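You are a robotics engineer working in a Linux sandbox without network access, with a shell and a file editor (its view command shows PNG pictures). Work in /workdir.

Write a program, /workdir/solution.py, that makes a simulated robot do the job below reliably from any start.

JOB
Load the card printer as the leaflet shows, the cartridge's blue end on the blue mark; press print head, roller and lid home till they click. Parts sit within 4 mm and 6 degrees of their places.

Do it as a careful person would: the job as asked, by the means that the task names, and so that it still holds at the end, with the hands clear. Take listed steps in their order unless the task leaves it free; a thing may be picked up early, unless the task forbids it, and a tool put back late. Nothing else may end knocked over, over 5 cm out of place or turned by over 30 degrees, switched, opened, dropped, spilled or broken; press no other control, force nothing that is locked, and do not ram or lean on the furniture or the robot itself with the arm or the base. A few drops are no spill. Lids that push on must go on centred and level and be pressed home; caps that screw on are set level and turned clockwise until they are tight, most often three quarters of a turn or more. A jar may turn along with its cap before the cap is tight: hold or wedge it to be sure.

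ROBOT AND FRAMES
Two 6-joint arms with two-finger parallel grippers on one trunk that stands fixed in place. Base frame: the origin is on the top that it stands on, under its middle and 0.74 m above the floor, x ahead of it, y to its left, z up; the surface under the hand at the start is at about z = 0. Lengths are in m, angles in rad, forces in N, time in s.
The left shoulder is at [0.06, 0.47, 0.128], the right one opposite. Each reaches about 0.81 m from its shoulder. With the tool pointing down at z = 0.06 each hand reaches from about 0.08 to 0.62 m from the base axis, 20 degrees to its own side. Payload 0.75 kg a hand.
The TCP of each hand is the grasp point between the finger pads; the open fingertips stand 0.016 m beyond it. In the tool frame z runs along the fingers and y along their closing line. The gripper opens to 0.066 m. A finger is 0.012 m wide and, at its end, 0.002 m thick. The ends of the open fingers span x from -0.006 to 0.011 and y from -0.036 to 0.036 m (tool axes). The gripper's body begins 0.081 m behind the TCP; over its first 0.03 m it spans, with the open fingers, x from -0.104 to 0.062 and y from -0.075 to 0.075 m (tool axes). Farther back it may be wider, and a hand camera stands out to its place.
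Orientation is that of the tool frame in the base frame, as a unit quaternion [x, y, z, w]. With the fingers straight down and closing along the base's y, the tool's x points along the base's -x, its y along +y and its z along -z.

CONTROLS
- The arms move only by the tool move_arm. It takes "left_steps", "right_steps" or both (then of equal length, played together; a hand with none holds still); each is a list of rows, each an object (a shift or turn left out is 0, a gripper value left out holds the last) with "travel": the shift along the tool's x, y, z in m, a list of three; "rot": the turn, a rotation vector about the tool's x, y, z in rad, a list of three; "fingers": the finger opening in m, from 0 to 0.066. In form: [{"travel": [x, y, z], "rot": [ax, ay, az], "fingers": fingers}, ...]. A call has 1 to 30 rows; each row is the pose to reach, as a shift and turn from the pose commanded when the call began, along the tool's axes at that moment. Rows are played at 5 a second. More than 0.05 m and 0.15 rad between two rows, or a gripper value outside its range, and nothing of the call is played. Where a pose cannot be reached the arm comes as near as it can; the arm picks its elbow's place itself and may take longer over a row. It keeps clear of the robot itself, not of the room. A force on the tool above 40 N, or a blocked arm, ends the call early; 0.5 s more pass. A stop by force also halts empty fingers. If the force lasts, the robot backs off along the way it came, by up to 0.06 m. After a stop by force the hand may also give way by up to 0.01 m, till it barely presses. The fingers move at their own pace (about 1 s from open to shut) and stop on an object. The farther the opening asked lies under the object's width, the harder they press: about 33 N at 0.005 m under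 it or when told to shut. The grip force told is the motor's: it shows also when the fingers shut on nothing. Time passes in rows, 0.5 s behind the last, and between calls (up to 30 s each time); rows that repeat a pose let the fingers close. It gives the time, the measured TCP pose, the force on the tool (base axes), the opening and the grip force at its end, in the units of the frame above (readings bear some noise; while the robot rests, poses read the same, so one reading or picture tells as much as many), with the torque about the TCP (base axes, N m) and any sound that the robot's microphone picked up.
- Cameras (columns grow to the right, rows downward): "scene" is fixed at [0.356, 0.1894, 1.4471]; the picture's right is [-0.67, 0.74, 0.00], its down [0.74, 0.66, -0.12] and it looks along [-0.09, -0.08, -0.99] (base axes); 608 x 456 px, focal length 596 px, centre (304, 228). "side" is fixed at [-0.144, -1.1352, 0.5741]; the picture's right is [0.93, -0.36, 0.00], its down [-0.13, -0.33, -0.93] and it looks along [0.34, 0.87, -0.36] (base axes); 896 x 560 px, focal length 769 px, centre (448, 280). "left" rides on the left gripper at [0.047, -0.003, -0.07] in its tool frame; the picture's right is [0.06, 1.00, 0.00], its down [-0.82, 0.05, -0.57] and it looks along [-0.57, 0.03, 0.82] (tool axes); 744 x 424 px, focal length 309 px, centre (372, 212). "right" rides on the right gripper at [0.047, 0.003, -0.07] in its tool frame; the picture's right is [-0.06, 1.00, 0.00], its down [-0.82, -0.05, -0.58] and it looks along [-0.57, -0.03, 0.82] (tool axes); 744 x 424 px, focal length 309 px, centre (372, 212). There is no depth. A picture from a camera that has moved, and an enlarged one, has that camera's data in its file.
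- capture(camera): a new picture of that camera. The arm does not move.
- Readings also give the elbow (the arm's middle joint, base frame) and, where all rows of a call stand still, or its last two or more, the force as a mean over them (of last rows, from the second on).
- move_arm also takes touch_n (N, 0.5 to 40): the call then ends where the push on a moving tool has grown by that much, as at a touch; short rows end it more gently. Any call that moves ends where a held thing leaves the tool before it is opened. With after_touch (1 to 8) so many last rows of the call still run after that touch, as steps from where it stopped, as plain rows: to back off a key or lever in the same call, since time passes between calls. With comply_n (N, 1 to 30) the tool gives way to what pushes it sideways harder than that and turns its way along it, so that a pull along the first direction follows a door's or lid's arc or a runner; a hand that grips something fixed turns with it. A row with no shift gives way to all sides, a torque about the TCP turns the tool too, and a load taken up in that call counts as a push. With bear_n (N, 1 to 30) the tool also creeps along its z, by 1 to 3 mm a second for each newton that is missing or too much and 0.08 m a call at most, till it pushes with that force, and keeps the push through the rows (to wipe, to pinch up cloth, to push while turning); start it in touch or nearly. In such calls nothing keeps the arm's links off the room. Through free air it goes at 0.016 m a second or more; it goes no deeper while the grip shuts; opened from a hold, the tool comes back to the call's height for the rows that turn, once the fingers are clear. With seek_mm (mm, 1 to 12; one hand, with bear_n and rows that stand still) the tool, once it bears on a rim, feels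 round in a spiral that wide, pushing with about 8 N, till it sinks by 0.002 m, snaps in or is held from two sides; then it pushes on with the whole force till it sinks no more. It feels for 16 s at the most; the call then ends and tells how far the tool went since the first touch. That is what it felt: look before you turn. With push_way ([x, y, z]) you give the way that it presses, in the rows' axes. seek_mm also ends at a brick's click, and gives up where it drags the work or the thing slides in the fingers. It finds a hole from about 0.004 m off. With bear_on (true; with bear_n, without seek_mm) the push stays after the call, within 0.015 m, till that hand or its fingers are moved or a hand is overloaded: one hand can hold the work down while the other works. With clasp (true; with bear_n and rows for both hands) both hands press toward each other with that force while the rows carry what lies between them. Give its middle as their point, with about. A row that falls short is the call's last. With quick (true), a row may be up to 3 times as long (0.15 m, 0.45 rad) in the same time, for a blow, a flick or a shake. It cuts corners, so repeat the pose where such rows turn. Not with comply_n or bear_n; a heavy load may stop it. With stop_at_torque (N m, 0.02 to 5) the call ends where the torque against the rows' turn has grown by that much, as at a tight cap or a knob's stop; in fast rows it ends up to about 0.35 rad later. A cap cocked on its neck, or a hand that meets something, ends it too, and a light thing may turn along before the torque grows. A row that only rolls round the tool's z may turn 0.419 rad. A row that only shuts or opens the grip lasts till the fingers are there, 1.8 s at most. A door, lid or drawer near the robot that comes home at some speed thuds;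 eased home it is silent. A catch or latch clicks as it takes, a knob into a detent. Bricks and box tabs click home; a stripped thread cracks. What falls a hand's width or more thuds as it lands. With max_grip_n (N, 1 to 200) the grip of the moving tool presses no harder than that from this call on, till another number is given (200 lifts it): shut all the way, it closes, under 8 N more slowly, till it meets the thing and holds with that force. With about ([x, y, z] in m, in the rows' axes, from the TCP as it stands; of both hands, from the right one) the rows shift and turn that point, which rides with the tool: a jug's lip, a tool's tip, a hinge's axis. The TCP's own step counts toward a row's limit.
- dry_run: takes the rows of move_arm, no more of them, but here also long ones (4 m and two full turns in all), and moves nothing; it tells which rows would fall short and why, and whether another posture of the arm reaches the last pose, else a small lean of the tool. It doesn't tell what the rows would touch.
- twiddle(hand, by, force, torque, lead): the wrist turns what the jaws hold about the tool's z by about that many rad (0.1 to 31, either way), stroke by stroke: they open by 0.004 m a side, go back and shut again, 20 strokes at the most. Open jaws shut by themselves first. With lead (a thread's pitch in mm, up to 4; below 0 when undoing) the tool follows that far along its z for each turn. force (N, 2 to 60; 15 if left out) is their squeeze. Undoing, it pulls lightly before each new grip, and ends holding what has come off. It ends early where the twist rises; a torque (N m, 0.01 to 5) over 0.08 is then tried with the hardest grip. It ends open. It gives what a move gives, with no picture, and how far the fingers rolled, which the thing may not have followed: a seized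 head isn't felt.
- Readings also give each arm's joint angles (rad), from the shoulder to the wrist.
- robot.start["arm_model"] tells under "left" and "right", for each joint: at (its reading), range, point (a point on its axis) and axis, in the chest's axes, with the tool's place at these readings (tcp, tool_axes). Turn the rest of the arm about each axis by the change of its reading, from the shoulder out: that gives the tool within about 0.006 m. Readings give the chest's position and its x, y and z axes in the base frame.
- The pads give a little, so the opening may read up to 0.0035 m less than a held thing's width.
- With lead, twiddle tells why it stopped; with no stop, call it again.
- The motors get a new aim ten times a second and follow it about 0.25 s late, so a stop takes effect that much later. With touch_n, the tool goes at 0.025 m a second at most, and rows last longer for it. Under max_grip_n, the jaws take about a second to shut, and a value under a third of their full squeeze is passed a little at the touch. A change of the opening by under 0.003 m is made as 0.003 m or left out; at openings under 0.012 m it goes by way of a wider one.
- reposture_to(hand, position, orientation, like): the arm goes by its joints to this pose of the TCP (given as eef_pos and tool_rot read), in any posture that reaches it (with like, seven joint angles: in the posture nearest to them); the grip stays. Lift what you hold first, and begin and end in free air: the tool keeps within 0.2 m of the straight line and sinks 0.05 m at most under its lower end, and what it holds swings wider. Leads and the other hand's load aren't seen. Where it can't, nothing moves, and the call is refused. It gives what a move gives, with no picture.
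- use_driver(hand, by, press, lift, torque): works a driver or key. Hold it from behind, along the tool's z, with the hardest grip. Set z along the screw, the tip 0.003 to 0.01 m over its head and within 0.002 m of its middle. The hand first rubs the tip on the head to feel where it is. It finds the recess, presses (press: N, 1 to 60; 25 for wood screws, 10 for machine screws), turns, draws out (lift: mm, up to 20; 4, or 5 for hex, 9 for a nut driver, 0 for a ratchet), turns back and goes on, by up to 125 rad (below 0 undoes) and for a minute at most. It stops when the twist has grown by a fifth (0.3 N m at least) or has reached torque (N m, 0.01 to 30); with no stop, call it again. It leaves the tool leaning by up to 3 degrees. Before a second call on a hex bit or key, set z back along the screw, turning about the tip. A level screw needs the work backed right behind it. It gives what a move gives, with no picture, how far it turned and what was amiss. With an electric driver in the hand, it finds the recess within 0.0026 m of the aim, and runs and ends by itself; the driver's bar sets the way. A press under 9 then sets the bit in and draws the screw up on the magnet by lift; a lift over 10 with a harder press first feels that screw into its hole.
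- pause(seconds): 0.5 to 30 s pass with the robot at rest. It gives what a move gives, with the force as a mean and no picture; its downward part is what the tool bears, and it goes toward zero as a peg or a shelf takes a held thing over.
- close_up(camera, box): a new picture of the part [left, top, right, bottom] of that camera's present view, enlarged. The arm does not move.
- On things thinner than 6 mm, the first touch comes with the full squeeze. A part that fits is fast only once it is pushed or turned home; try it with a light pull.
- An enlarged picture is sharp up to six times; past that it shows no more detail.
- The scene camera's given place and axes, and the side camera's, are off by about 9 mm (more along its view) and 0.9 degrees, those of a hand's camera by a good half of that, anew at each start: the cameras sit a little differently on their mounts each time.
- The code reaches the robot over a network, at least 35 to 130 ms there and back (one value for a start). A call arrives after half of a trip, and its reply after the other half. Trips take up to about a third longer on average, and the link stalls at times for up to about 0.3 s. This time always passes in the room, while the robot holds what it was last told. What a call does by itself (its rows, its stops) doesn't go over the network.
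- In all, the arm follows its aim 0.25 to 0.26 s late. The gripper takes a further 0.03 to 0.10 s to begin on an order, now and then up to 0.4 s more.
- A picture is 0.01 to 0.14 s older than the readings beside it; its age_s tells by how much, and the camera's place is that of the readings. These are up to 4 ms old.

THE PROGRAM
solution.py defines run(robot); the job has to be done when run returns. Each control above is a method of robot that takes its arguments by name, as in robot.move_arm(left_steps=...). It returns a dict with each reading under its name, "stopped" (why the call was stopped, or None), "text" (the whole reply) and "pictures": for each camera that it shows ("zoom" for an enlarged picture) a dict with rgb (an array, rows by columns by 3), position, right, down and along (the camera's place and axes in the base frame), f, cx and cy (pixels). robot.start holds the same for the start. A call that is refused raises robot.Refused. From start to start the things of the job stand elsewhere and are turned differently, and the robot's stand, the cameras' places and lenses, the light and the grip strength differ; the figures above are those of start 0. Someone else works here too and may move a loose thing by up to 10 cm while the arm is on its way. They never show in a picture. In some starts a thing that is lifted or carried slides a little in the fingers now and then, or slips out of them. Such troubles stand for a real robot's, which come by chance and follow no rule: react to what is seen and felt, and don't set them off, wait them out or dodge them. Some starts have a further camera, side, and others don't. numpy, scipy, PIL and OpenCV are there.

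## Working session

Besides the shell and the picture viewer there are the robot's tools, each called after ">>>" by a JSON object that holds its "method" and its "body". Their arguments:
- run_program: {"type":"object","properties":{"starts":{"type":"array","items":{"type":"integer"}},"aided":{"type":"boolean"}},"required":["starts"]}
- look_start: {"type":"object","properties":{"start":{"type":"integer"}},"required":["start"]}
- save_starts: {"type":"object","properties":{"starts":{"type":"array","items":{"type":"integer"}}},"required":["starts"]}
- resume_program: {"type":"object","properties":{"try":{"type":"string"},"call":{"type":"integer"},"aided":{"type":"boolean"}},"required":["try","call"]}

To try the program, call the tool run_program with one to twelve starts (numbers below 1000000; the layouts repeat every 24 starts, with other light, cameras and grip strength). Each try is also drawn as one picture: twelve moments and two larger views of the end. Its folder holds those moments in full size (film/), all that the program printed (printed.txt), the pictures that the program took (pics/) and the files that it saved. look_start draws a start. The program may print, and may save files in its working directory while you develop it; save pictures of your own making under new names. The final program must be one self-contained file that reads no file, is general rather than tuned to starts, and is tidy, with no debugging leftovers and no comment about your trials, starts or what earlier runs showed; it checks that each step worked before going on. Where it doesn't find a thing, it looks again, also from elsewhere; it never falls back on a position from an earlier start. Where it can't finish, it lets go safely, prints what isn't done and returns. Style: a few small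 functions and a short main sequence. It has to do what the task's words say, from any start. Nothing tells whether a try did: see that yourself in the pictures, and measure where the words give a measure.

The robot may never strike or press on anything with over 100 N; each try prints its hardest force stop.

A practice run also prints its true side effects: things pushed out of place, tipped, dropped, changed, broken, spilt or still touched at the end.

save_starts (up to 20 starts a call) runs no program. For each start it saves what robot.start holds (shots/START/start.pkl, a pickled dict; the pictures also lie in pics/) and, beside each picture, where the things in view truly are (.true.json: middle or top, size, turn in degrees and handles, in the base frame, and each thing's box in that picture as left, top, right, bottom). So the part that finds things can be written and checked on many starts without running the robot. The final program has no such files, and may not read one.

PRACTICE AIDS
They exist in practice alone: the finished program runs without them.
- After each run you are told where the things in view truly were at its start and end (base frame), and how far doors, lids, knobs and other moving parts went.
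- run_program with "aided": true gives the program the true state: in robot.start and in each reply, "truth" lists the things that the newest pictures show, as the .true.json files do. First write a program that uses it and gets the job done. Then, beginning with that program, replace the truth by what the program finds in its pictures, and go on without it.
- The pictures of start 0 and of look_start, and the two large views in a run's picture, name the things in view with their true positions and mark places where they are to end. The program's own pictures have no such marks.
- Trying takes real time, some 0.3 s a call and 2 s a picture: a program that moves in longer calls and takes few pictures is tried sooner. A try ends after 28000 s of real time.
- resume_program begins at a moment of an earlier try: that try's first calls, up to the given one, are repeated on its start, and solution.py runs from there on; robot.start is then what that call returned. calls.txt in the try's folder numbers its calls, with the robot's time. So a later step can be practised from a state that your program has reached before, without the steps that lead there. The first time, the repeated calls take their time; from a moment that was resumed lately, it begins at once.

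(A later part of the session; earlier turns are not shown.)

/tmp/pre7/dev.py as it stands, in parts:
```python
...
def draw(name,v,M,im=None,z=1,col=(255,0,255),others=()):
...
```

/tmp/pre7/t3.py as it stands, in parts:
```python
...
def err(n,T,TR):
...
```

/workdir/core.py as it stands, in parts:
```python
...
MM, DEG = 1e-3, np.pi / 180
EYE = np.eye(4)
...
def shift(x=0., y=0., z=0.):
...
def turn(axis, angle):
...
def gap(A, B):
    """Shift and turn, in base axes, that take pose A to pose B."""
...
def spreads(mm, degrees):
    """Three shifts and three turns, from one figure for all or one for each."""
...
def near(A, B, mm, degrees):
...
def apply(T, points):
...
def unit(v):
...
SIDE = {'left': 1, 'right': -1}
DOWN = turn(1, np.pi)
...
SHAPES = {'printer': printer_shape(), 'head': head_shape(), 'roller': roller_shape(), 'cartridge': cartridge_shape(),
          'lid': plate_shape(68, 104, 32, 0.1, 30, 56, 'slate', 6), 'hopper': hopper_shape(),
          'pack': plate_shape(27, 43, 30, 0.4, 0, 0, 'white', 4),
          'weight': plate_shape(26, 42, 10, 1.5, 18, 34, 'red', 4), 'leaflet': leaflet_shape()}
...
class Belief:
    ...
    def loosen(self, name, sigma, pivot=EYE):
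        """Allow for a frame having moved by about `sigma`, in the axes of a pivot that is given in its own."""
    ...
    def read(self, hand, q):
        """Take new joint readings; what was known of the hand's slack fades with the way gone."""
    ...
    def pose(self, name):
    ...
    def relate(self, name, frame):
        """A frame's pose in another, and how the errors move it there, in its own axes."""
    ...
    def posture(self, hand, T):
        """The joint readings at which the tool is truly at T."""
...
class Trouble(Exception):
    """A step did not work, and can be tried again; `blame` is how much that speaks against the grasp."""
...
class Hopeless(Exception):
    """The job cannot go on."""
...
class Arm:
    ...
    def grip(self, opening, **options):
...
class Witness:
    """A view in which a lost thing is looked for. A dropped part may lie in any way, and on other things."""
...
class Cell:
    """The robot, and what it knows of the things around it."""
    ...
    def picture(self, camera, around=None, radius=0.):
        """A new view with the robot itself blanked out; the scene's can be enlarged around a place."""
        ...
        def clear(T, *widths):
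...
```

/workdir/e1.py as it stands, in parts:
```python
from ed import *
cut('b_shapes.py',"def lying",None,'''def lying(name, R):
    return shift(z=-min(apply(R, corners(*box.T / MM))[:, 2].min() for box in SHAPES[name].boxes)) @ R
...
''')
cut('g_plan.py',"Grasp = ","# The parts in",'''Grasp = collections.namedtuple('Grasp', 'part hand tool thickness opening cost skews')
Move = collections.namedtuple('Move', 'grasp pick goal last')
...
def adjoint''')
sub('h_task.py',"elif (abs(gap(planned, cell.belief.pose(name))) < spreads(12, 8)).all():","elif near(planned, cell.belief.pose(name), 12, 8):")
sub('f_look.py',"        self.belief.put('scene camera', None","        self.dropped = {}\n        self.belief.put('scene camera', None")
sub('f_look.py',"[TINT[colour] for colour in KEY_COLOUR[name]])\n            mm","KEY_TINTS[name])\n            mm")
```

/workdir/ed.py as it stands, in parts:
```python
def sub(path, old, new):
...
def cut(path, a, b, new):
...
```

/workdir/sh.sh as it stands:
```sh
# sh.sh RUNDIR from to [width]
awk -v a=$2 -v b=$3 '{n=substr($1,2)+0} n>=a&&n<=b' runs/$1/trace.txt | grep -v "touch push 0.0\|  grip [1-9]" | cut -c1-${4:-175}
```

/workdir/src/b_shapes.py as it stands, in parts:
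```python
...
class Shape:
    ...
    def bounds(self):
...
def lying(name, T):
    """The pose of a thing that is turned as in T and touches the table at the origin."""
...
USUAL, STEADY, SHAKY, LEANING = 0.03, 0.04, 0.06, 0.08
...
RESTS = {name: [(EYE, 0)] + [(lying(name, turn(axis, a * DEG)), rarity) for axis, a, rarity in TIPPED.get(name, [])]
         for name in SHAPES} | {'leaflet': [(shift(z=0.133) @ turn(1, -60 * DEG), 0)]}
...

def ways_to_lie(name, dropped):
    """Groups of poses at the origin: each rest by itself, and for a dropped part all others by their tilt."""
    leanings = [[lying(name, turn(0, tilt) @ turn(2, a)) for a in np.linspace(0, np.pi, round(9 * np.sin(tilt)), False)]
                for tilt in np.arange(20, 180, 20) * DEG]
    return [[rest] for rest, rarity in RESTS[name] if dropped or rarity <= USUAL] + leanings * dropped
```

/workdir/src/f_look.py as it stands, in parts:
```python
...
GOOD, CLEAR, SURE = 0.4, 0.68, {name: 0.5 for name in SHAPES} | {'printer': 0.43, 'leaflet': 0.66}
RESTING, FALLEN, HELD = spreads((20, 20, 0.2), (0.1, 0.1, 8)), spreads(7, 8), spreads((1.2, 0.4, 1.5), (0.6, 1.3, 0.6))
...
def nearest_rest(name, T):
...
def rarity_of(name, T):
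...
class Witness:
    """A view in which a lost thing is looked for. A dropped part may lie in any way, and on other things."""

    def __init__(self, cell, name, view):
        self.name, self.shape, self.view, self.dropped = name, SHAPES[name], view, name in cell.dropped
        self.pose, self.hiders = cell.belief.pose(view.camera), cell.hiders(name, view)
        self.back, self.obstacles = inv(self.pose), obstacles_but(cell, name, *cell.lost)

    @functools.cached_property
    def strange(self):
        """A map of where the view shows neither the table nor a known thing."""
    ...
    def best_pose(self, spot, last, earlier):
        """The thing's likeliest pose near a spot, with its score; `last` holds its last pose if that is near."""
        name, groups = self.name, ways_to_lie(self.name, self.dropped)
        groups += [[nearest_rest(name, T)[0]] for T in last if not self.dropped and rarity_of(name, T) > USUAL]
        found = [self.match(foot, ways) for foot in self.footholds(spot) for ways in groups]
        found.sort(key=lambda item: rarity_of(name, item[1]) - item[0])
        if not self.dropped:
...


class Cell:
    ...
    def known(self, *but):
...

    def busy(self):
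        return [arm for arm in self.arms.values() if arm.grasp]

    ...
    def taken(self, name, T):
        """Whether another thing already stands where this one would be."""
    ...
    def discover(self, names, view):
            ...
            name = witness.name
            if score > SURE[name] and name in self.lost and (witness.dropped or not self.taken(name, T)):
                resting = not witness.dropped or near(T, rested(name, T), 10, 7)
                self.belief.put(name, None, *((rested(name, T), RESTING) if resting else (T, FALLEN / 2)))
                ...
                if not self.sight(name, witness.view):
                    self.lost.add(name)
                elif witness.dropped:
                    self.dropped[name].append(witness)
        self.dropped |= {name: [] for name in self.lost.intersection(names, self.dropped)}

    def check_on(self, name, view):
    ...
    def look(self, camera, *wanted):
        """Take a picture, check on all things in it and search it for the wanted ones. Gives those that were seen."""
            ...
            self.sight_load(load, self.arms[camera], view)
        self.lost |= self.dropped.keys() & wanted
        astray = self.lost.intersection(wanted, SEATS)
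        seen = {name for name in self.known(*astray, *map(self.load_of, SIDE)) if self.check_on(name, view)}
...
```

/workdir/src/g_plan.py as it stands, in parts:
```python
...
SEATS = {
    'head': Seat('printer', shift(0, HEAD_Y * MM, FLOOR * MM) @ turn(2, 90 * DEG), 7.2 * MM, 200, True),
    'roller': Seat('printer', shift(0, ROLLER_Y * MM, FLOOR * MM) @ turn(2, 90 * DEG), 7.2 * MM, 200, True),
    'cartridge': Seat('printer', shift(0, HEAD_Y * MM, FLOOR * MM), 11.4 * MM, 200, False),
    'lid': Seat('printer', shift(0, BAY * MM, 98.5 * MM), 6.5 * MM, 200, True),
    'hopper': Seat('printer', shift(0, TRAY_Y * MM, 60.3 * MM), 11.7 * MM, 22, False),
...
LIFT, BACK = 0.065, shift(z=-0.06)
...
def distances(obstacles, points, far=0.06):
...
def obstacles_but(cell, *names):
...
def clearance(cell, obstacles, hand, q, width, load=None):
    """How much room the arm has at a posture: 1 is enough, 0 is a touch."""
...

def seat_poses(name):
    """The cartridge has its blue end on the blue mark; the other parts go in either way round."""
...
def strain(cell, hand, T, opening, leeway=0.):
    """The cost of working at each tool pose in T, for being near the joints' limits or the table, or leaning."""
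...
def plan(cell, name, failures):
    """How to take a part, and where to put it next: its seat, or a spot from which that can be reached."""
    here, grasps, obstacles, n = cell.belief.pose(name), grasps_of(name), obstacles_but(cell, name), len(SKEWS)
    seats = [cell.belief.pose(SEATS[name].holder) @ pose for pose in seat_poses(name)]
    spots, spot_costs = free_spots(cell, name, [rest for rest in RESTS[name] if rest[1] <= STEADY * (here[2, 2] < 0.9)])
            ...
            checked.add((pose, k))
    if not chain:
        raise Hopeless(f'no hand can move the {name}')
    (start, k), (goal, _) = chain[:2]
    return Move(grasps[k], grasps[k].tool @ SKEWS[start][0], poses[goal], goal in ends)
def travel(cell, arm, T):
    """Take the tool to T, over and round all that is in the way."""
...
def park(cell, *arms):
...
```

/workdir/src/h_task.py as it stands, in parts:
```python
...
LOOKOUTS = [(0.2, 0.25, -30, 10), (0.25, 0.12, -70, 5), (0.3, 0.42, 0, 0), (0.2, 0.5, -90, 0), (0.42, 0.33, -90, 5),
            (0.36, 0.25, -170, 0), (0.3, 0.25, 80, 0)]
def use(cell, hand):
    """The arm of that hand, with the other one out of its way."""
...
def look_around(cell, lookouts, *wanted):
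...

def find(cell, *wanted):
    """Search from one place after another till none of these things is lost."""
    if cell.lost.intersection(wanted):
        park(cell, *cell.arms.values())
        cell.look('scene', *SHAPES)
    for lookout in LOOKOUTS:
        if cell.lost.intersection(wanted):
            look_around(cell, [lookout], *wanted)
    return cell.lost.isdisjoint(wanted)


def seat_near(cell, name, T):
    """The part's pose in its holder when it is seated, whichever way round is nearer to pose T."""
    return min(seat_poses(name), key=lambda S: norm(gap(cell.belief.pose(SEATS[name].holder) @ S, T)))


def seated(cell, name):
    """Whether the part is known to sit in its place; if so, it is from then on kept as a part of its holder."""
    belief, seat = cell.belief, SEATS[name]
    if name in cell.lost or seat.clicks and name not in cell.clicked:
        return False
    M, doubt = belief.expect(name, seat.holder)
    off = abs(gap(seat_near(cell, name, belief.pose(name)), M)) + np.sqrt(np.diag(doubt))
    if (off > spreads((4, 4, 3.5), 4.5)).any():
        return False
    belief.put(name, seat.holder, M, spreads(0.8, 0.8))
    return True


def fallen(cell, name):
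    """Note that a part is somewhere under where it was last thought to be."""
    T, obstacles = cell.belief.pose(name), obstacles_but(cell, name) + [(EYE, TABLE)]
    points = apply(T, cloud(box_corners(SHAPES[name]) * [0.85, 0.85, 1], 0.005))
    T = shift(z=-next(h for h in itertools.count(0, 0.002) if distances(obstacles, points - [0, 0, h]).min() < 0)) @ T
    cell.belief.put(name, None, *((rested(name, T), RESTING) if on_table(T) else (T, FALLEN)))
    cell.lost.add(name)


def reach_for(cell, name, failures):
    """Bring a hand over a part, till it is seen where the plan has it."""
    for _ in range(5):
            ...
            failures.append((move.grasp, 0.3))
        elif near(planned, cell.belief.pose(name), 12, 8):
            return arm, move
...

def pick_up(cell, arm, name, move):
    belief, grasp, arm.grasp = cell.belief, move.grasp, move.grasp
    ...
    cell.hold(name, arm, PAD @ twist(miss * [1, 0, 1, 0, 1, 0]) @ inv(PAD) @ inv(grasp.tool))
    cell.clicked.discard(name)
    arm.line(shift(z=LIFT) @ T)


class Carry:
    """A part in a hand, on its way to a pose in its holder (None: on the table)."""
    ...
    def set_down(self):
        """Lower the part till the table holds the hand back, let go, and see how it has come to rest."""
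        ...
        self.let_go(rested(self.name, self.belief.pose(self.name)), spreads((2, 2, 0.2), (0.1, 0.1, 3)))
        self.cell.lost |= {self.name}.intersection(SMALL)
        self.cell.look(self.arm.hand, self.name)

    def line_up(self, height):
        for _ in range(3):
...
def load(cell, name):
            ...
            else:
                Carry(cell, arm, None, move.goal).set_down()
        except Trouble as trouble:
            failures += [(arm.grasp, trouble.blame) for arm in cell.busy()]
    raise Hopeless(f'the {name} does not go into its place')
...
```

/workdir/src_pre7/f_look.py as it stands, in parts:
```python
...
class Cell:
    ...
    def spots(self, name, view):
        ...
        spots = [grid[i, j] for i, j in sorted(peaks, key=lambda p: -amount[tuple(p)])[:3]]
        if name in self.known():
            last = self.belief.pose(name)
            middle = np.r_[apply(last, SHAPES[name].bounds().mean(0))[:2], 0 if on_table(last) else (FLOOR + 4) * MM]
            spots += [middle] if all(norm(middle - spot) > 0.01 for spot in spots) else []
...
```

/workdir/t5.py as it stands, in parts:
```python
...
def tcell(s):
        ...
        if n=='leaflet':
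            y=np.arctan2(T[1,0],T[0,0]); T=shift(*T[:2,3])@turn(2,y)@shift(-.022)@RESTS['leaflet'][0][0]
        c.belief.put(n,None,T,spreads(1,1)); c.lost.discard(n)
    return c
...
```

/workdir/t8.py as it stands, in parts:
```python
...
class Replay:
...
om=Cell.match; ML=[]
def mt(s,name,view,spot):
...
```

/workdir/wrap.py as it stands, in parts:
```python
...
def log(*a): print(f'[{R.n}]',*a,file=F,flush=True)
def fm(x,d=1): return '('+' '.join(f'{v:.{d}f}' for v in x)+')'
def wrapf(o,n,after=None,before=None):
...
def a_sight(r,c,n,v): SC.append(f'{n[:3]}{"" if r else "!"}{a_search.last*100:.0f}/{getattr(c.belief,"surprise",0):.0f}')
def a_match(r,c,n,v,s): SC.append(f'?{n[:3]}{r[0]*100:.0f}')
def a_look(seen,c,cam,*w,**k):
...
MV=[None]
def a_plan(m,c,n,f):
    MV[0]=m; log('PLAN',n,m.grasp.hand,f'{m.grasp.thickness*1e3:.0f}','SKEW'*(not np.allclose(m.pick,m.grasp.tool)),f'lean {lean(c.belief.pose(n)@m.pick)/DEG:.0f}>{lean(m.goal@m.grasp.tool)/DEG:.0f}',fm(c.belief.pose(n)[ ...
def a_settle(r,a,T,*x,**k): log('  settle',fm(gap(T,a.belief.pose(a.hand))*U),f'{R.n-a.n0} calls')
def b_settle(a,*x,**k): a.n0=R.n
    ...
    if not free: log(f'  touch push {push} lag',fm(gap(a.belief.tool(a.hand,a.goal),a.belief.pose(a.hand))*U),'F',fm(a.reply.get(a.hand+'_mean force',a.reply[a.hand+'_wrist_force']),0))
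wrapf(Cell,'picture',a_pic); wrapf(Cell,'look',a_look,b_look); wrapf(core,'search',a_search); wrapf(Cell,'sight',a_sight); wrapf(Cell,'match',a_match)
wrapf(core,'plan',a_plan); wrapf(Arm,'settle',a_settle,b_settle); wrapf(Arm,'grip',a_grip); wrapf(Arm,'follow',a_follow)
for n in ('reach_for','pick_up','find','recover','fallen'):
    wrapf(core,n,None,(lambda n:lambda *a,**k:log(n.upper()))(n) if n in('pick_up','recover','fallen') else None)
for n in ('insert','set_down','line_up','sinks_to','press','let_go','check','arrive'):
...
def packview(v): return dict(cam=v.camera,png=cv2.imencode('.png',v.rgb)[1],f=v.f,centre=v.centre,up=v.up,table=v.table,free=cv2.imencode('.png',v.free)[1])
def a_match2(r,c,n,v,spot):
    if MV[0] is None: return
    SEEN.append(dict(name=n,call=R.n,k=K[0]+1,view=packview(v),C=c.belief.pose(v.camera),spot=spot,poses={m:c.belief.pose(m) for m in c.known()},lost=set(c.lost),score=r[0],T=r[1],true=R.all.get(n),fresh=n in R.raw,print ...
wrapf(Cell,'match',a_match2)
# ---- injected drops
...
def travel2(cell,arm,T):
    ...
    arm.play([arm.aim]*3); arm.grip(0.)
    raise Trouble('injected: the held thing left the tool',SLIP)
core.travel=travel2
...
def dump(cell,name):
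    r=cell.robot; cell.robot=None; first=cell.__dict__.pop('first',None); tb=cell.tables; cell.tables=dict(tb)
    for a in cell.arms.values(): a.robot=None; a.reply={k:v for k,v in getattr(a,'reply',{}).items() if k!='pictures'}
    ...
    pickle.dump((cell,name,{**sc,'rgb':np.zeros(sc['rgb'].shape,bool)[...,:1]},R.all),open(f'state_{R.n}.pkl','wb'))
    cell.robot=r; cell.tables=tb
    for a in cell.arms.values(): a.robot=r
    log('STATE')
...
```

View /workdir/v1.png

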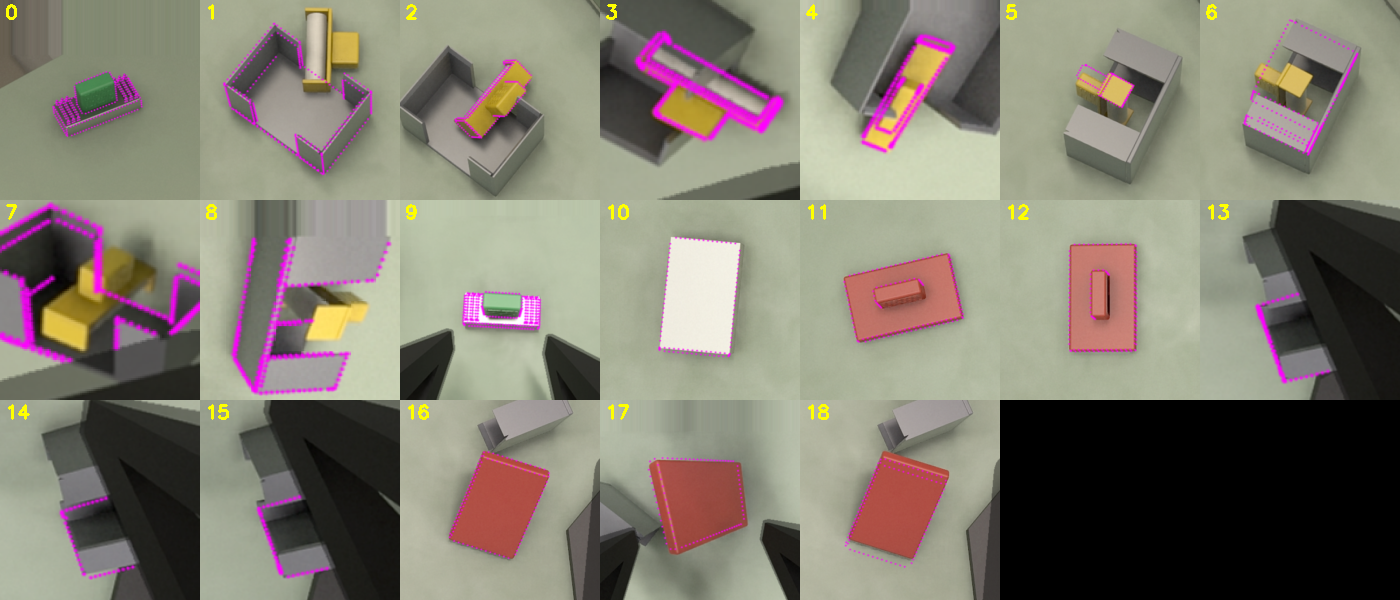

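View /workdir/v2.png

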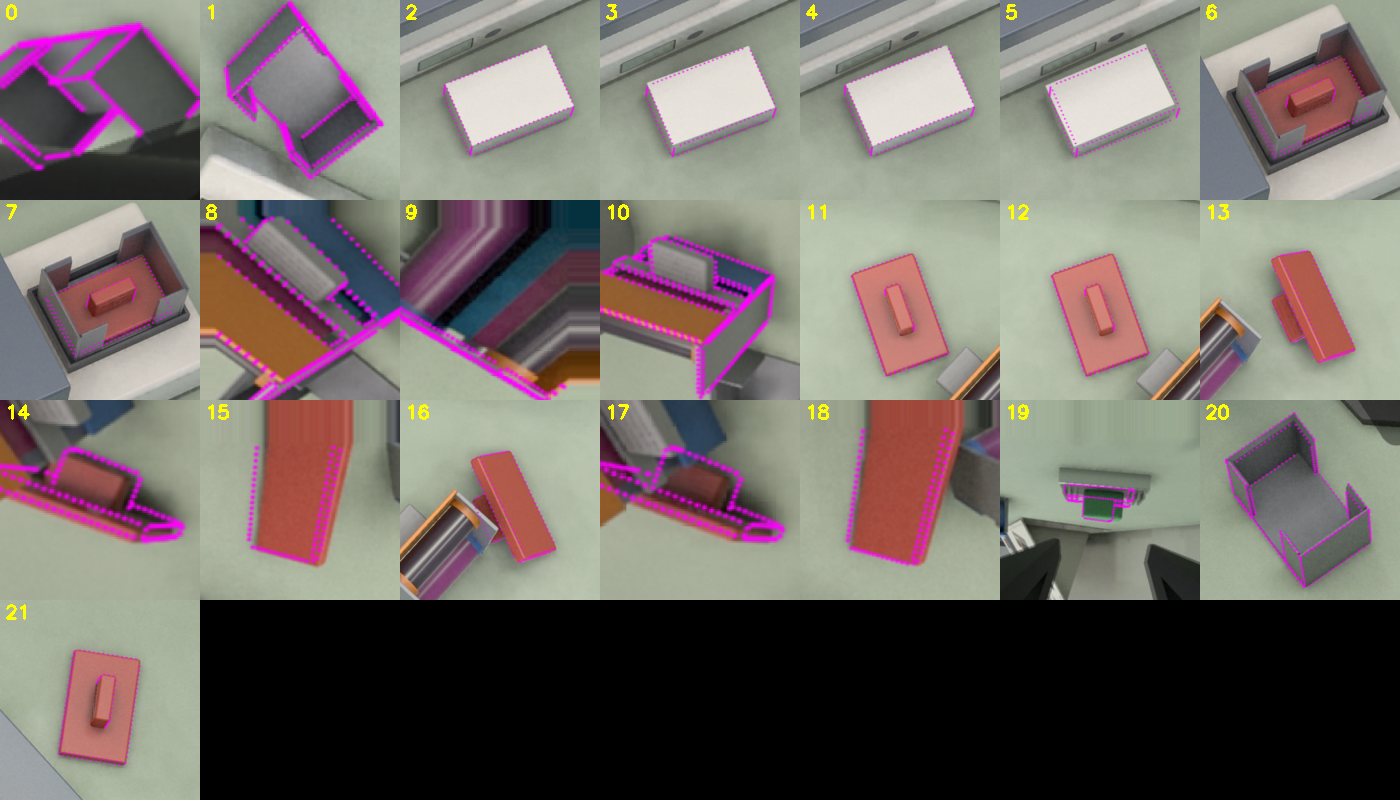

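```bash
cd /workdir && export OMP_NUM_THREADS=1 && python3 - <<'E'
from ed import *
sub('f_look.py',"""        name, groups = self.name, ways_to_lie(self.name, self.dropped)
        groups += [[nearest_rest(name, T)[0]] for T in last if not self.dropped and rarity_of(name, T) > USUAL]
""","""        name, groups = self.name, ways_to_lie(self.name, self.dropped)
""")
sub('f_look.py',"""        self.lost |= self.dropped.keys() & wanted
""","")
sub('f_look.py',"""            if score > SURE[name] and name in self.lost and (witness.dropped or not self.taken(name, T)):
""","""            if name in self.lost and (score > GOOD if witness.dropped else score > SURE[name] and not self.taken(name, T)):
""")
sub('f_look.py',"""        self.dropped |= {name: [] for name in self.lost.intersection(names, self.dropped)}
""","""        for name in self.lost.intersection(names, self.dropped):
            self.lose(name)
""")
sub('f_look.py',"""            self.lost.add(name)
        return False
""","""            self.lose(name)
        return False
""")
sub('f_look.py',"""    def busy(self):""","""    def lose(self, name):
        \"\"\"Note that a thing is not where it was; a part may then lie in any way, and its witnesses are out of date.\"\"\"
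        self.lost.add(name)
        if name in SEATS:
            self.dropped[name] = []

    def busy(self):""")
cut('h_task.py','def find(cell','def seat_near','''def find(cell, *wanted):
    """Search from one place after another till none of these things is lost."""
    for lookout in LOOKOUTS:
        if cell.lost.intersection(wanted):
            park(cell, *cell.arms.values())
            cell.look('scene', *SHAPES)
        if cell.lost.intersection(wanted):
            look_around(cell, [lookout], *wanted)
        for name in cell.lost.intersection(wanted):
            cell.lose(name)
    return cell.lost.isdisjoint(wanted)


def look_at(cell, arm, name):
    """Whether the hand's camera sees the part; for a dropped one, all ways that it may lie are weighed anew."""
    cell.lost |= cell.dropped.keys() & {name}
    return name in cell.look(arm.hand, name)


def examine(cell, name):
    """Look at a dropped part from close by, from a side that it has not been seen from."""
    shape, obstacles = SHAPES[name], obstacles_but(cell, name)
    middle = apply(cell.belief.pose(name), shape.bounds().mean(0))
    sides = [unit(witness.pose[:3, 3] - middle) for witness in cell.dropped[name]]

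    def cost(hand, T):
        eye, room = (T @ cell.mounts[hand])[:3, 3], clearance(cell, obstacles, hand, cell.belief.posture(hand, T), OPEN)
        hidden = distances(obstacles, np.linspace(eye, middle, 40)).min() < 0
        alike = max((side @ unit(eye - middle) for side in sides), default=0)
        return 0.5 * strain(cell, hand, T[None], OPEN)[0] + 10 * max(0, 1.5 - room) + 3 * hidden + 4 * alike

    price, hand, T = min(((cost(hand, T), hand, T) for hand in SIDE for heading in range(0, 360, 20) for tilt in (-25, 0, 25)
                          for T in [shift(*middle) @ turn(2, heading * DEG) @ turn(1, tilt * DEG) @ DOWN
                                    @ shift(z=-0.06 - 1.2 * shape.bounds().max())]), key=lambda item: item[0])
    if price < 12:
        arm = use(cell, hand)
        arm.grip(OPEN)
        travel(cell, arm, T)
        look_at(cell, arm, name)


''')
sub('h_task.py',"""(T, FALLEN)))
    cell.lost.add(name)""","""(T, FALLEN)))
    cell.lose(name)""")
cut('h_task.py','def reach_for(','def pick_up(','''def next_move(cell, name, failures):
    """Find a part and plan for it; a dropped one needs two witnesses, and more if there seems no way to move it."""
    for looks in range(5):
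        if not find(cell, 'printer', name):
            raise Hopeless('nowhere to be seen: ' + ', '.join(cell.lost.intersection(['printer', name])))
        if name not in cell.dropped or len(cell.dropped[name]) > 1 or looks > 1:
            move = plan(cell, name, failures)
            if move:
                return move
            cell.dropped.setdefault(name, [])
        examine(cell, name)
    raise Hopeless(f'no hand can move the {name}')


def reach_for(cell, name, failures):
    """Bring a hand over a part, till it is seen where the plan has it."""
    for _ in range(5):
        move = next_move(cell, name, failures)
        arm, planned = use(cell, move.grasp.hand), cell.belief.pose(name)
        arm.grip(OPEN)
        if move.last:
            travel(cell, arm, shift(z=LIFT) @ move.goal @ move.grasp.tool)
            cell.look(arm.hand)
        travel(cell, arm, planned @ move.pick @ BACK)
        cell.belief.loosen(name, spreads((3, 3, 0.7), (0.3, 0.3, 2)), inv(planned) @ shift(*planned[:3, 3]))
        if not look_at(cell, arm, name):
            cell.lose(name)
            failures.append((move.grasp, 0.3))
        elif cell.align(name, planned):
            return arm, move
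    raise Trouble(f'the {name} is not where it was seen')


''')
sub('h_task.py',"elif cell.align(name, planned):","elif near(planned, cell.belief.pose(name), 12, 8):")
sub('g_plan.py','''    if not chain:
        raise Hopeless(f'no hand can move the {name}')
''','''    if not chain:
        return None
''')
sub('h_task.py',"""    cell.clicked.discard(name)
""","""    cell.clicked.discard(name)
    cell.dropped.pop(name, None)
""")
sub('h_task.py',"""        self.cell.lost |= {self.name}.intersection(SMALL)
""","""        self.cell.lost |= {self.name}.intersection(SMALL)
        if rarity_of(self.name, self.goal) > USUAL:
            self.cell.lose(self.name)
""")
sub('h_task.py',"""        fallen(cell, name)
    cell.lost.add(name)
""","""        fallen(cell, name)
    cell.lose(name)
""")
sub('h_task.py',"""                Carry(cell, arm, None, move.goal).set_down()
""","""                Carry(cell, arm, None, move.goal).set_down()
                failures.append((move.grasp, SLIP))
""")
E
grep -n "half round\|turn(2, np.pi)\|(0, np.pi)" src/*.py | cut -c1-200
```

```text
src/f_look.py:22:    rests = [(rest @ turn(2, a), rarity) for rest, rarity in RESTS[name] for a in (0, np.pi)]
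src/g_plan.py:85:    return [SEATS[name].pose @ turn(2, a) for a in ((0,) if name == 'cartridge' else (0, np.pi))]
src/g_plan.py:90:    """All ways to take a part by a handle without touching the rest of it. Each part is the same turned half round."""
src/g_plan.py:100:        for side, tilt, flip in itertools.product({y, -y} if x else {y}, range(0, 360, 10), (0, np.pi)):
src/g_plan.py:104:                for T, hand in itertools.product((tool, turn(2, np.pi) @ tool), SIDE):
```

```bash
cd /workdir && export OMP_NUM_THREADS=1 && python3 - <<'E'
from ed import *
cut('b_shapes.py','def ways_to_lie',None,'''def twins(name, T):
    """The poses in which a thing is the same as at T: each part but the cartridge can be turned half round."""
    return [T] if name in ('cartridge', 'printer', 'leaflet') else [T, T @ turn(2, np.pi)]


def ways_to_lie(name, dropped):
    """Groups of poses at the origin: each rest by itself, and for a dropped part all others by their tilt."""
    arc = 2 * np.pi / len(twins(name, EYE))
    leanings = [[lying(name, turn(0, tilt) @ turn(2, a)) for a in np.arange(0, arc - 0.1, 20 * DEG / np.sin(tilt))]
                for tilt in np.arange(20, 90 if name == 'pack' else 180, 20) * DEG]
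    return [[rest] for rest, rarity in RESTS[name] if dropped or rarity <= USUAL] + leanings * dropped
''')
cut('g_plan.py','def seat_poses','@functools.cache\ndef grasps_of','')
sub('g_plan.py',"seats = [cell.belief.pose(SEATS[name].holder) @ pose for pose in seat_poses(name)]","seats = twins(name, cell.belief.pose(SEATS[name].holder) @ SEATS[name].pose)")
sub('h_task.py',"min(seat_poses(name), key=","min(twins(name, SEATS[name].pose), key=")
sub('f_look.py',"""                resting = not witness""","""                if name in self.known():
                    T = min(twins(name, T), key=lambda T: norm(gap(self.belief.pose(name), T)))
                resting = not witness""")
# wrapper
s=open('wrap.py').read()
s=s.replace("def a_match(r,c,n,v,s): SC.append(f'?{n[:3]}{r[0]*100:.0f}')","def a_match(r,w,*a): SC.append(f'?{w.name[:3]}{r[0]*100:.0f}'+(f'd{len(a[2])}' if w.dropped else ''))")
s=s.replace("wrapf(Cell,'match',a_match)\n","wrapf(Witness,'best_pose',a_match)\n")
s=s.replace("def a_match2(r,c,n,v,spot):\n    if MV[0] is None: return","def a_match2(r,w,spot,*a):\n    c,n,v=C,w.name,w.view\n    if not w.dropped: return")
s=s.replace("wrapf(Cell,'match',a_match2)","wrapf(Witness,'best_pose',a_match2)")
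s=s.replace("def a_plan(m,c,n,f):\n","def a_plan(m,c,n,f):\n    if m is None: return log('NO PLAN',n)\n")
s=s.replace("'seat' if m.last else fm(m.goal[:2,3],2),","'seat' if m.last else fm(m.goal[:2,3],2)+f' tilt {np.arccos(np.clip(m.goal[2,2],-1,1))/DEG:.0f}',")
s=s.replace("for n in ('reach_for','pick_up','find','recover','fallen'):","for n in ('reach_for','pick_up','find','recover','fallen','examine'):").replace("if n in('pick_up','recover','fallen')","if n in('pick_up','recover','fallen','examine')")
s=s.replace("    r=cell.robot; cell.robot=None;","    dr=cell.dropped; cell.dropped={n:[] for n in dr}\n    r=cell.robot; cell.robot=None;").replace("    cell.robot=r; cell.tables=tb\n","    cell.robot=r; cell.tables=tb; cell.dropped=dr\n")
open('wrap.py','w').write(s)
E
python3 -c "import wrap; print('ok')"; cat t8.py; cat inject.json
```

```text
ok
from dev import *
import core
from t3 import err
class Replay:
    def __init__(s,S):
        s.start,log=pickle.load(open(f'runs/014_start{S}/log.pkl','rb'))
        s.caps=[(k['camera'],a) for n,k,a in log if n=='capture']
        z=[a['pictures']['zoom']['rgb'] for n,k,a in log if n=='close_up']
        s.M=np.vstack([np.hstack(z[i*3:i*3+3]) for i in range(3)]); s.log=log
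        th={}
        for a in [s.start]+[a for _,_,a in log]:
            for t in a.get('truth',[]): th[t['name']]=t
        s.TR=truth(th.values())
        s.TR['printer']=shift(*s.TR['printer'][:2,3])
        if 'leaflet' in s.TR:
            T=s.TR['leaflet']; s.TR['leaflet']=shift(*T[:2,3])@turn(2,np.arctan2(T[1,0],T[0,0]))@shift(-.022)@RESTS['leaflet'][0]
    def capture(s,camera): return s.caps[s.i][1]
    def close_up(s,camera,box):
        p=s.start['pictures']['scene']; H,W=p['rgb'].shape[:2]; z=W/(box[2]-box[0]); k=z/3
        A=np.array([[k,0,-box[0]*z+.5*k-.5],[0,k,-box[1]*z+.5*k-.5]])
        return {'pictures':{'zoom':dict(p,rgb=cv2.warpAffine(s.M,A,(W,H),flags=cv2.INTER_CUBIC),f=p['f']*z,cx=(p['cx']-box[0])*z,cy=(p['cy']-box[1])*z)}}
om=Cell.match; ML=[]
def mt(s,name,view,spot):
    r=om(s,name,view,spot); ML.append((name,r[0],r[1])); return r
Cell.match=mt
def rep(c,R): return ' '.join(f'{n[:3]}:'+('LOST' if n in c.lost else '?' if n not in R.TR else '%.0f/%.0f'%(lambda e:(norm(e[:3]),norm(e[3:])))(err(n,c.belief.pose(n),R.TR))) for n in SHAPES)
def ms(R):
    o=''
    for n in SHAPES:
        L=[(sc,n in R.TR and (lambda e:norm(e[:3])<45 and norm(e[3:])<12)(err(n,T,R.TR))) for m,sc,T in ML if m==n]
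        if L: o+=f' {n[:3]} {max([s for s,k in L if k],default=0)*100:.0f}|{max([s for s,k in L if not k],default=0)*100:.0f}'
    ML.clear(); return o
if __name__=='__main__':
  for S in map(int,sys.argv[1:]):
    R=Replay(S); c=Cell(R); t=time.time()
    for i,(cam,a) in enumerate(R.caps):
        R.i=i
        if i<2: c.picture(cam); continue
        if i in(2,6):
            for h in SIDE: c.belief.read(h,c.belief.posture(h,shift(.22,.5*SIDE[h],.283)@DOWN))
        seen=c.look(cam,*SHAPES); m=ms(R)
        if i==2: print(S,'scene',m)
        elif m or c.lost: print('   ',i,m,'lost',c.lost or '')
    print('  end',rep(c,R),f'{time.time()-t:.0f}s',flush=True)
{"p":0.5,"max":1,"table":0.2,"seed":1,"go on":1}
```

```bash
cd /workdir && export OMP_NUM_THREADS=1 && python3 - <<'E'
s=open('t8.py').read()
s=s.replace("om=Cell.match; ML=[]\ndef mt(s,name,view,spot):\n    r=om(s,name,view,spot); ML.append((name,r[0],r[1])); return r\nCell.match=mt","om=Witness.best_pose; ML=[]\ndef mt(s,*a):\n    r=om(s,*a); ML.append((s.name,r[0],r[1])); return r\nWitness.best_pose=mt").replace("RESTS['leaflet'][0]\n","RESTS['leaflet'][0][0]\n")
open('t8.py','w').write(s)
E
(timeout 570 python3 t8.py 0 1 2 3 4 5 > a.txt 2>&1 &); timeout 560 python3 t8.py 6 7 8 9 10 11 > b.txt 2>&1; sleep 8; cat a.txt b.txt
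```

```text
0 scene  pri 53|25 hea 77|0 rol 72|0 car 66|0 lid 71|28 hop 53|43 pac 83|44 wei 84|0 lea 83|32
  end pri:9/0 hea:9/1 rol:11/1 car:10/0 lid:8/0 hop:8/0 pac:11/0 wei:10/0 lea:10/0 14s
1 scene  pri 60|26 hea 68|0 rol 60|22 car 71|0 lid 67|0 hop 59|35 pac 72|53 wei 77|0 lea 74|43
  end pri:5/0 hea:2/0 rol:4/1 car:5/1 lid:9/0 hop:6/0 pac:3/0 wei:4/0 lea:55/0 15s
2 scene  pri 54|26 hea 64|0 rol 69|0 car 69|0 lid 66|0 hop 66|32 pac 69|58 wei 75|33 lea 79|45
  end pri:5/1 hea:1/0 rol:1/0 car:2/0 lid:7/0 hop:5/0 pac:1/0 wei:2/1 lea:4/0 13s
3 scene  pri 56|26 hea 67|0 rol 73|0 car 71|0 lid 66|0 hop 0|32 pac 71|48 wei 78|0 lea 79|43
    3  hop 43|-16 lost {'hopper'}
    4  lost {'hopper'}
    5  hop 0|34 lost {'hopper'}
    6  hop 39|40 lost {'hopper'}
    7  hop 0|32 lost {'hopper'}
    8  hop 55|0 lost 
  end pri:8/0 hea:6/0 rol:9/0 car:10/1 lid:10/0 hop:8/0 pac:8/0 wei:9/1 lea:9/0 18s
4 scene  pri 51|28 hea 73|0 rol 66|0 car 68|0 lid 65|0 hop 60|39 pac 77|50 wei 83|0 lea 81|56
  end pri:14/0 hea:12/1 rol:12/1 car:14/0 lid:16/0 hop:13/1 pac:14/0 wei:13/0 lea:17/0 14s
5 scene  pri 58|26 hea 62|0 rol 68|0 car 69|0 lid 62|22 hop 54|31 pac 74|44 wei 74|0 lea 75|49
  end pri:7/1 hea:6/0 rol:5/1 car:4/1 lid:9/0 hop:7/0 pac:3/1 wei:3/1 lea:6/0 14s
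6 scene  pri 56|35 hea 62|0 rol 70|21 car 69|0 lid 64|0 hop 58|35 pac 64|46 wei 79|0 lea 79|32
  end pri:4/0 hea:5/0 rol:4/0 car:5/0 lid:3/0 hop:3/0 pac:6/0 wei:4/0 lea:4/0 14s
7 scene  pri 58|0 hea 63|0 rol 74|28 car 70|0 lid 66|27 hop 53|31 pac 73|40 wei 85|0 lea 77|0
  end pri:2/0 hea:3/1 rol:2/1 car:2/0 lid:2/0 hop:1/0 pac:2/0 wei:1/1 lea:3/0 14s
8 scene  pri 53|34 hea 60|0 rol 64|0 car 69|0 lid 66|0 hop 51|37 pac 78|43 wei 76|31 lea 80|30
  end pri:6/1 hea:8/1 rol:4/0 car:7/1 lid:7/0 hop:5/0 pac:6/0 wei:7/0 lea:8/0 14s
9 scene  pri 54|54 hea 63|0 rol 66|0 car 69|0 lid 63|22 hop 54|41 pac 83|37 wei 75|32 lea 78|43
  end pri:8/1 hea:7/0 rol:6/0 car:8/1 lid:9/0 hop:8/0 pac:7/0 wei:8/0 lea:9/1 14s
10 scene  pri 55|25 hea 59|0 rol 66|0 car 67|0 lid 66|25 hop 56|31 pac 64|49 wei 77|0 lea 78|55
  end pri:11/1 hea:15/1 rol:14/1 car:9/1 lid:14/1 hop:7/1 pac:12/1 wei:13/1 lea:15/2 14s
11 scene  pri 52|32 hea 66|0 rol 67|0 car 68|0 lid 70|25 hop 54|46 pac 73|43 wei 77|32 lea 77|43
  end pri:2/0 hea:5/1 rol:3/0 car:3/1 lid:3/0 hop:1/0 pac:4/1 wei:4/0 lea:3/0 15s
```

```bash
cd /workdir && export OMP_NUM_THREADS=1 && cat > d5.py <<'E'
from t8 import *
for S,n in ((9,'printer'),(1,'leaflet')):
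    R=Replay(S); c=Cell(R); R.i=2
    for h in SIDE: c.belief.read(h,c.belief.posture(h,shift(.22,.5*SIDE[h],.283)@DOWN))
    c.look('scene',*SHAPES)
    for m,sc,T in ML:
        if m==n: print(S,n,round(sc,2),err(n,T,R.TR))
    ML.clear()
    v=c.picture('scene'); im=draw(n,v,c.belief.relate(n,v.camera)[0],z=2); cv2.imwrite('v.png',im[...,::-1])
E
python3 d5.py
```

```text
9 printer 0.54 [ 16.31 -41.87  -0.38  -0.76  -0.4    0.13]
9 printer 0.54 [ 16.25 -41.98  -0.52  -0.7   -0.49   0.05]
9 printer 0.35 [ 47.01 -38.48  -0.24  -0.06  -0.35  14.41]
9 printer 0.31 [  15.18   88.3    -1.07    0.28    0.01 -179.81]
1 leaflet 0.43 [-94.65 -23.89   1.6    0.18  -0.46   1.42]
1 leaflet 0.36 [-47.58  16.54  -1.01  -1.2   -0.21 -19.94]
1 leaflet 0.74 [ 3.86  0.97  4.46 -0.17 -0.4   1.18]
1 leaflet 0.74 [ 3.85  0.98  4.47 -0.18 -0.4   1.17]
```

>>> {"method": "run_program", "body": {"starts": [30,31,32,34], "aided": true}}

```text
start 30: the program ran to its end; ended at 3860 s after 544 calls; force stops 0; side effects: none; picture: runs/024_start30/film.png
truly, at the start (base frame, m): ribbon cartridge middle [0.406, 0.221, 0.031], turned -82.0 degrees; card hopper middle [0.16, -0.06, 0.028], turned -50.0 degrees; blank card pack middle [0.335, 0.377, 0.015], turned -159.0 degrees; card weight middle [0.267, 0.206, 0.017], turned -17.0 degrees; print head middle [0.137, 0.202, 0.012], turned -127.0 degrees; cleaning roller middle [0.177, 0.107, 0.01], turned -179.0 degrees; printer lid middle [0.33, -0.398, 0.028], turned -120.0 degrees; card printer middle [0.355, -0.065, 0.053], turned -90.0 degrees; card printer leaflet middle [0.569, -0.119, 0.133], turned -91.0 degrees
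truly, at the end (base frame, m): ribbon cartridge middle [0.356, 0.02, 0.091], turned -90.0 degrees; card hopper middle [-0.028, 0.111, 0.031], turned 13.0 degrees; blank card pack middle [0.335, 0.377, 0.015], turned -159.0 degrees; card weight middle [0.267, 0.206, 0.017], turned -17.0 degrees; print head middle [0.355, 0.02, 0.075], turned 90.0 degrees; cleaning roller middle [0.355, -0.068, 0.082], turned -90.0 degrees; printer lid middle [0.355, 0.0, 0.126], turned 90.0 degrees
HOPELESS no hand can move the hopper
HOPELESS no hand can move the pack
HOPELESS no hand can move the weight

start 31: the program ran to its end; ended at 1611 s after 574 calls; force stops 0; side effects: prn lid was dropped, not set down; prn hopper was dropped, not set down; prn cards was dropped, not set down; picture: runs/024_start31/film.png
truly, at the start (base frame, m): ribbon cartridge middle [0.338, 0.322, 0.031], turned -126.0 degrees; card hopper middle [0.179, -0.153, 0.028], turned 123.0 degrees; blank card pack middle [0.517, 0.387, 0.015], turned -23.0 degrees; card weight middle [0.107, 0.169, 0.017], turned 167.0 degrees; print head middle [0.269, 0.514, 0.012], turned -159.0 degrees; cleaning roller middle [0.155, 0.336, 0.01], turned -171.0 degrees; printer lid middle [0.417, -0.329, 0.028], turned 8.0 degrees; card printer middle [0.355, 0.035, 0.053], turned -90.0 degrees; card printer leaflet middle [0.569, 0.05, 0.133], turned -97.0 degrees
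truly, at the end (base frame, m): ribbon cartridge middle [0.355, 0.12, 0.091], turned -90.0 degrees; card hopper middle [0.355, -0.076, 0.088], turned 90.0 degrees; blank card pack middle [0.356, -0.076, 0.079], turned -91.0 degrees; card weight middle [0.354, -0.077, 0.111], turned -90.0 degrees; print head middle [0.355, 0.12, 0.075], turned -90.0 degrees; cleaning roller middle [0.355, 0.032, 0.082], turned 90.0 degrees; printer lid middle [0.355, 0.1, 0.126], turned -90.0 degrees

start 32: the program ran to its end; ended at 1590 s after 594 calls; force stops 0; side effects: prn lid was dropped, not set down; prn weight was dropped, not set down; picture: runs/024_start32/film.png
truly, at the start (base frame, m): ribbon cartridge middle [0.384, 0.211, 0.031], turned -18.0 degrees; card hopper middle [0.169, -0.117, 0.028], turned 91.0 degrees; blank card pack middle [0.195, 0.195, 0.015], turned -59.0 degrees; card weight middle [0.4, 0.332, 0.017], turned 16.0 degrees; print head middle [0.486, -0.078, 0.012], turned -20.0 degrees; cleaning roller middle [0.153, 0.047, 0.01], turned 15.0 degrees; printer lid middle [0.398, -0.387, 0.028], turned 169.0 degrees; card printer middle [0.355, -0.065, 0.053], turned -90.0 degrees; card printer leaflet middle [0.625, -0.045, 0.133], turned -90.0 degrees
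truly, at the end (base frame, m): ribbon cartridge middle [0.355, 0.02, 0.091], turned -90.0 degrees; card hopper middle [0.355, -0.176, 0.088], turned 90.0 degrees; blank card pack middle [0.354, -0.176, 0.079], turned 90.0 degrees; card weight middle [0.353, -0.176, 0.111], turned 90.0 degrees; print head middle [0.355, 0.02, 0.075], turned 90.0 degrees; cleaning roller middle [0.355, -0.068, 0.082], turned -90.0 degrees; printer lid middle [0.355, 0.0, 0.126], turned -90.0 degrees

start 34: the program ran to its end; ended at 2257 s after 667 calls; force stops 0; side effects: prn lid was dropped, not set down; prn cards was dropped, not set down; prn weight was dropped, not set down; prn hopper was dropped, not set down; picture: runs/024_start34/film.png
truly, at the start (base frame, m): ribbon cartridge middle [0.169, 0.242, 0.031], turned 6.0 degrees; card hopper middle [0.179, -0.085, 0.028], turned 5.0 degrees; blank card pack middle [0.218, 0.473, 0.015], turned 116.0 degrees; card weight middle [0.391, 0.292, 0.017], turned 180.0 degrees; print head middle [0.532, 0.316, 0.012], turned 167.0 degrees; cleaning roller middle [0.311, 0.388, 0.01], turned -93.0 degrees; printer lid middle [0.459, -0.331, 0.028], turned 166.0 degrees; card printer middle [0.355, 0.035, 0.053], turned -90.0 degrees
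truly, at the end (base frame, m): ribbon cartridge middle [0.355, 0.12, 0.091], turned -90.0 degrees; card hopper middle [0.356, -0.076, 0.088], turned -90.0 degrees; blank card pack middle [0.356, -0.076, 0.079], turned -90.0 degrees; card weight middle [0.355, -0.075, 0.111], turned -90.0 degrees; print head middle [0.355, 0.12, 0.075], turned 90.0 degrees; cleaning roller middle [0.355, 0.032, 0.082], turned 90.0 degrees; printer lid middle [0.505, -0.13, 0.041], turned 92.0 degrees
HOPELESS no hand can move the lid
```

```bash
cd /workdir && cat > sm.sh <<'E'
# sm.sh RUNDIR : short summary
grep -E "PLAN|INJECT|fell|TROUBLE|HOPELESS|SEATED|MOVED|EXAMINE|d[0-9] |END|Error|body" runs/$1/trace.txt | grep -v "injected: the" | sed -E 's/ (pri|hea|rol|car|lid|hop|pac|wei|lea)[0-9]+\/[0-9]+//g; s/ printer \(.*//; s/ t=[0-9.]*//' | awk -v a=${2:-0} -v b=${3:-9999} '{n=substr($1,2)+0} n>=a&&n<=b' | cut -c1-${4:-140}
E
sh sm.sh 024_start30 | head -90
```

```text
[27] PLAN head left 29  lean 0>0 (0.14 0.21) > (0.49 0.44) tilt 90
[52] PLAN head left 28  lean 50>40 (0.49 0.44) > (0.49 0.44) tilt 0
[64] INJECT head 6/32 (0.118 0.485 0.097)
[69]   fell head thought (0.459 0.411 0.012) true ([0.456, 0.526, 0.015], -116.0, 0)
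[77]  look15 scene ?hea62d0 ?hea-0d0 ?hea8d0 ?hea43d0 
[77] EXAMINE
[81]  look16 left ?hea51d1 ?hea-13d1 ?hea60d1  err (1 -1 1) tilt 0/0
[81] PLAN head left 28  lean 10>10 (0.45 0.53) > seat
[87]  look18 left ?hea63d2 ?hea-8d2 ?hea-1d2  err (1 -3 1) tilt 0/0
[119] SEATED head
[119] PLAN roller left 28  lean 30>60 (0.20 0.11) > (0.13 0.08) tilt 0
[145] PLAN roller right 28  lean 0>0 (0.13 0.08) > seat
[162] INJECT roller 22/37 (-0.069 0.065 0.115)
[167]   fell roller thought (0.298 -0.013 0.104) true ([0.073, 0.094, 0.022], -134.0, 0)
[175]  look37 scene ?rol58d0 ?rol-3d0 ?rol-3d0 ?rol33d0 
[175] EXAMINE
[178]  look38 left ?rol65d1 ?rol-8d1 ?rol-7d1 ?rol65d1  err (2 -2 -0) tilt 0/0
[178] PLAN roller left 28  lean 30>30 (0.07 0.10) > seat
[184]  look40 left ?rol71d2  err (2 -2 -0) tilt 0/0
[211] SEATED roller
[211] PLAN cartridge left 34  lean 10>10 (0.41 0.22) > seat
[239] SEATED cartridge
[239] PLAN lid right 12  lean 20>20 (0.33 -0.40) > seat
[274] SEATED lid
[274] PLAN hopper right 3  lean 0>0 (0.16 -0.06) > seat
[290] INJECT hopper 14/42 (-0.102 -0.008 0.198)
[295]   fell hopper thought (0.270 -0.081 0.131) true ([-0.028, 0.111, 0.031], 13.0, 90)
[303]  look70 scene ?hop42d0 ?hop47d0 ?hop38d0 ?hop34d0 
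[303] EXAMINE
[306]  look71 left ?hop-9d1 ?hop41d1 ?hop3d1 ?hop15d1  err (-305 -495 18) tilt 90/119
[306] PLAN hopper left 62  lean 52>47 (0.28 0.58) > (0.17 0.08) tilt 23
[309]  look72 left ?hop28d2 ?hop-4d2 ?hop23d2 ?hop23d2 
[314]  look73 scene ?hop40d0 ?hop50d0 ?hop48d0 
[314] EXAMINE
[316]  look74 left ?hop-6d1 ?hop-0d1 ?hop32d1 ?hop14d1 
[322]  look75 scene ?hop42d0 ?hop53d0 ?hop47d0 ?hop48d0 
[322] EXAMINE
[324]  look76 left ?hop-9d1 ?hop37d1 ?hop3d1 ?hop18d1 
[330]  look77 scene ?hop37d0 ?hop49d0 ?hop41d0 ?hop48d0 
[330] PLAN hopper left 3  lean 59>70 (0.37 0.53) > (0.53 0.48) tilt 90
[332]  look78 left ?hop-0d1 ?hop30d1 ?hop11d1 ?hop14d1 
[337]  look79 scene ?hop42d0 ?hop47d0 ?hop54d0 
[337] EXAMINE
[339]  look80 left ?hop-11d1 ?hop36d1 ?hop6d1 ?hop19d1 
[345]  look81 scene ?hop37d0 ?hop48d0 ?hop40d0 ?hop53d0 
[345] EXAMINE
[347]  look82 left ?hop-6d1 ?hop37d1 ?hop1d1 ?hop18d1 
[352]  look83 scene ?hop37d0 ?hop46d0 ?hop48d0 
[352] PLAN hopper left 3  lean 61>70 (0.37 0.53) > (0.53 0.48) tilt 90
[354]  look84 left ?hop1d1 ?hop29d1 ?hop2d1 ?hop16d1 
[360]  look85 scene ?hop38d0 ?hop35d0 ?hop46d0 ?hop53d0 
[360] EXAMINE
[362]  look86 left ?hop-8d1 ?hop38d1 ?hop-0d1 ?hop16d1 
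[368]  look87 scene ?hop45d0 ?hop41d0 ?hop38d0 ?hop53d0 
[368] EXAMINE
[370]  look88 left ?hop-11d1 ?hop37d1 ?hop2d1 ?hop11d1 
[376]  look89 scene ?hop36d0 ?hop48d0 ?hop47d0 ?hop54d0 
[376] PLAN hopper left 3  lean 61>70 (0.37 0.53) > (0.53 0.48) tilt 90
[378]  look90 left ?hop1d1 ?hop26d1 ?hop3d1 ?hop17d1 
[384]  look91 scene ?hop45d0 ?hop38d0 ?hop39d0 ?hop49d0 
[384] EXAMINE
[386]  look92 left ?hop-13d1 ?hop36d1 ?hop2d1 ?hop9d1 
[391]  look93 scene ?hop36d0 ?hop47d0 ?hop48d0 
[391] EXAMINE
[393]  look94 left ?hop-18d1 ?hop36d1 ?hop5d1 ?hop15d1 
[399]  look95 scene ?hop36d0 ?hop46d0 ?hop47d0 ?hop49d0 
[399] PLAN hopper left 62  lean 53>40 (0.38 0.54) > (0.53 0.48) tilt 90
[401]  look96 left ?hop21d1 ?hop25d1 ?hop35d1 
[401] TROUBLE in reach_for : the hopper is not where it was seen
[407]  look97 scene ?hop37d0 ?hop48d0 ?hop47d0 ?hop49d0 
[407] EXAMINE
[409]  look98 left ?hop-16d1 ?hop35d1 ?hop3d1 ?hop21d1 
[415]  look99 scene ?hop42d0 ?hop47d0 ?hop46d0 ?hop49d0 
[415] EXAMINE
[417]  look100 left ?hop-1d1 ?hop35d1 ?hop1d1 ?hop23d1 
[422]  look101 scene ?hop36d0 ?hop47d0 ?hop49d0 
[422] PLAN hopper left 62  lean 49>50 (0.38 0.54) > (0.53 0.48) tilt 90
[424]  look102 left ?hop28d1 ?hop9d1 ?hop29d1 
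[430]  look103 scene ?hop46d0 ?hop42d0 ?hop33d0 ?hop47d0 
[430] EXAMINE
[432]  look104 left ?hop-5d1 ?hop37d1 ?hop2d1 ?hop18d1 
[438]  look105 scene ?hop42d0 ?hop48d0 ?hop48d0 ?hop49d0 
[438] EXAMINE
[440]  look106 left ?hop-9d1 ?hop38d1 ?hop4d1 ?hop7d1 
[446]  look107 scene ?hop37d0 ?hop50d0 ?hop46d0 ?hop54d0 
[446] PLAN hopper left 62  lean 52>70 (0.38 0.54) > (0.53 0.48) tilt 90
[448]  look108 left ?hop23d1 ?hop30d1 
[453]  look109 scene ?hop41d0 ?hop47d0 ?hop47d0 
[453] EXAMINE
[455]  look110 left ?hop-10d1 ?hop39d1 ?hop5d1 ?hop15d1 
```

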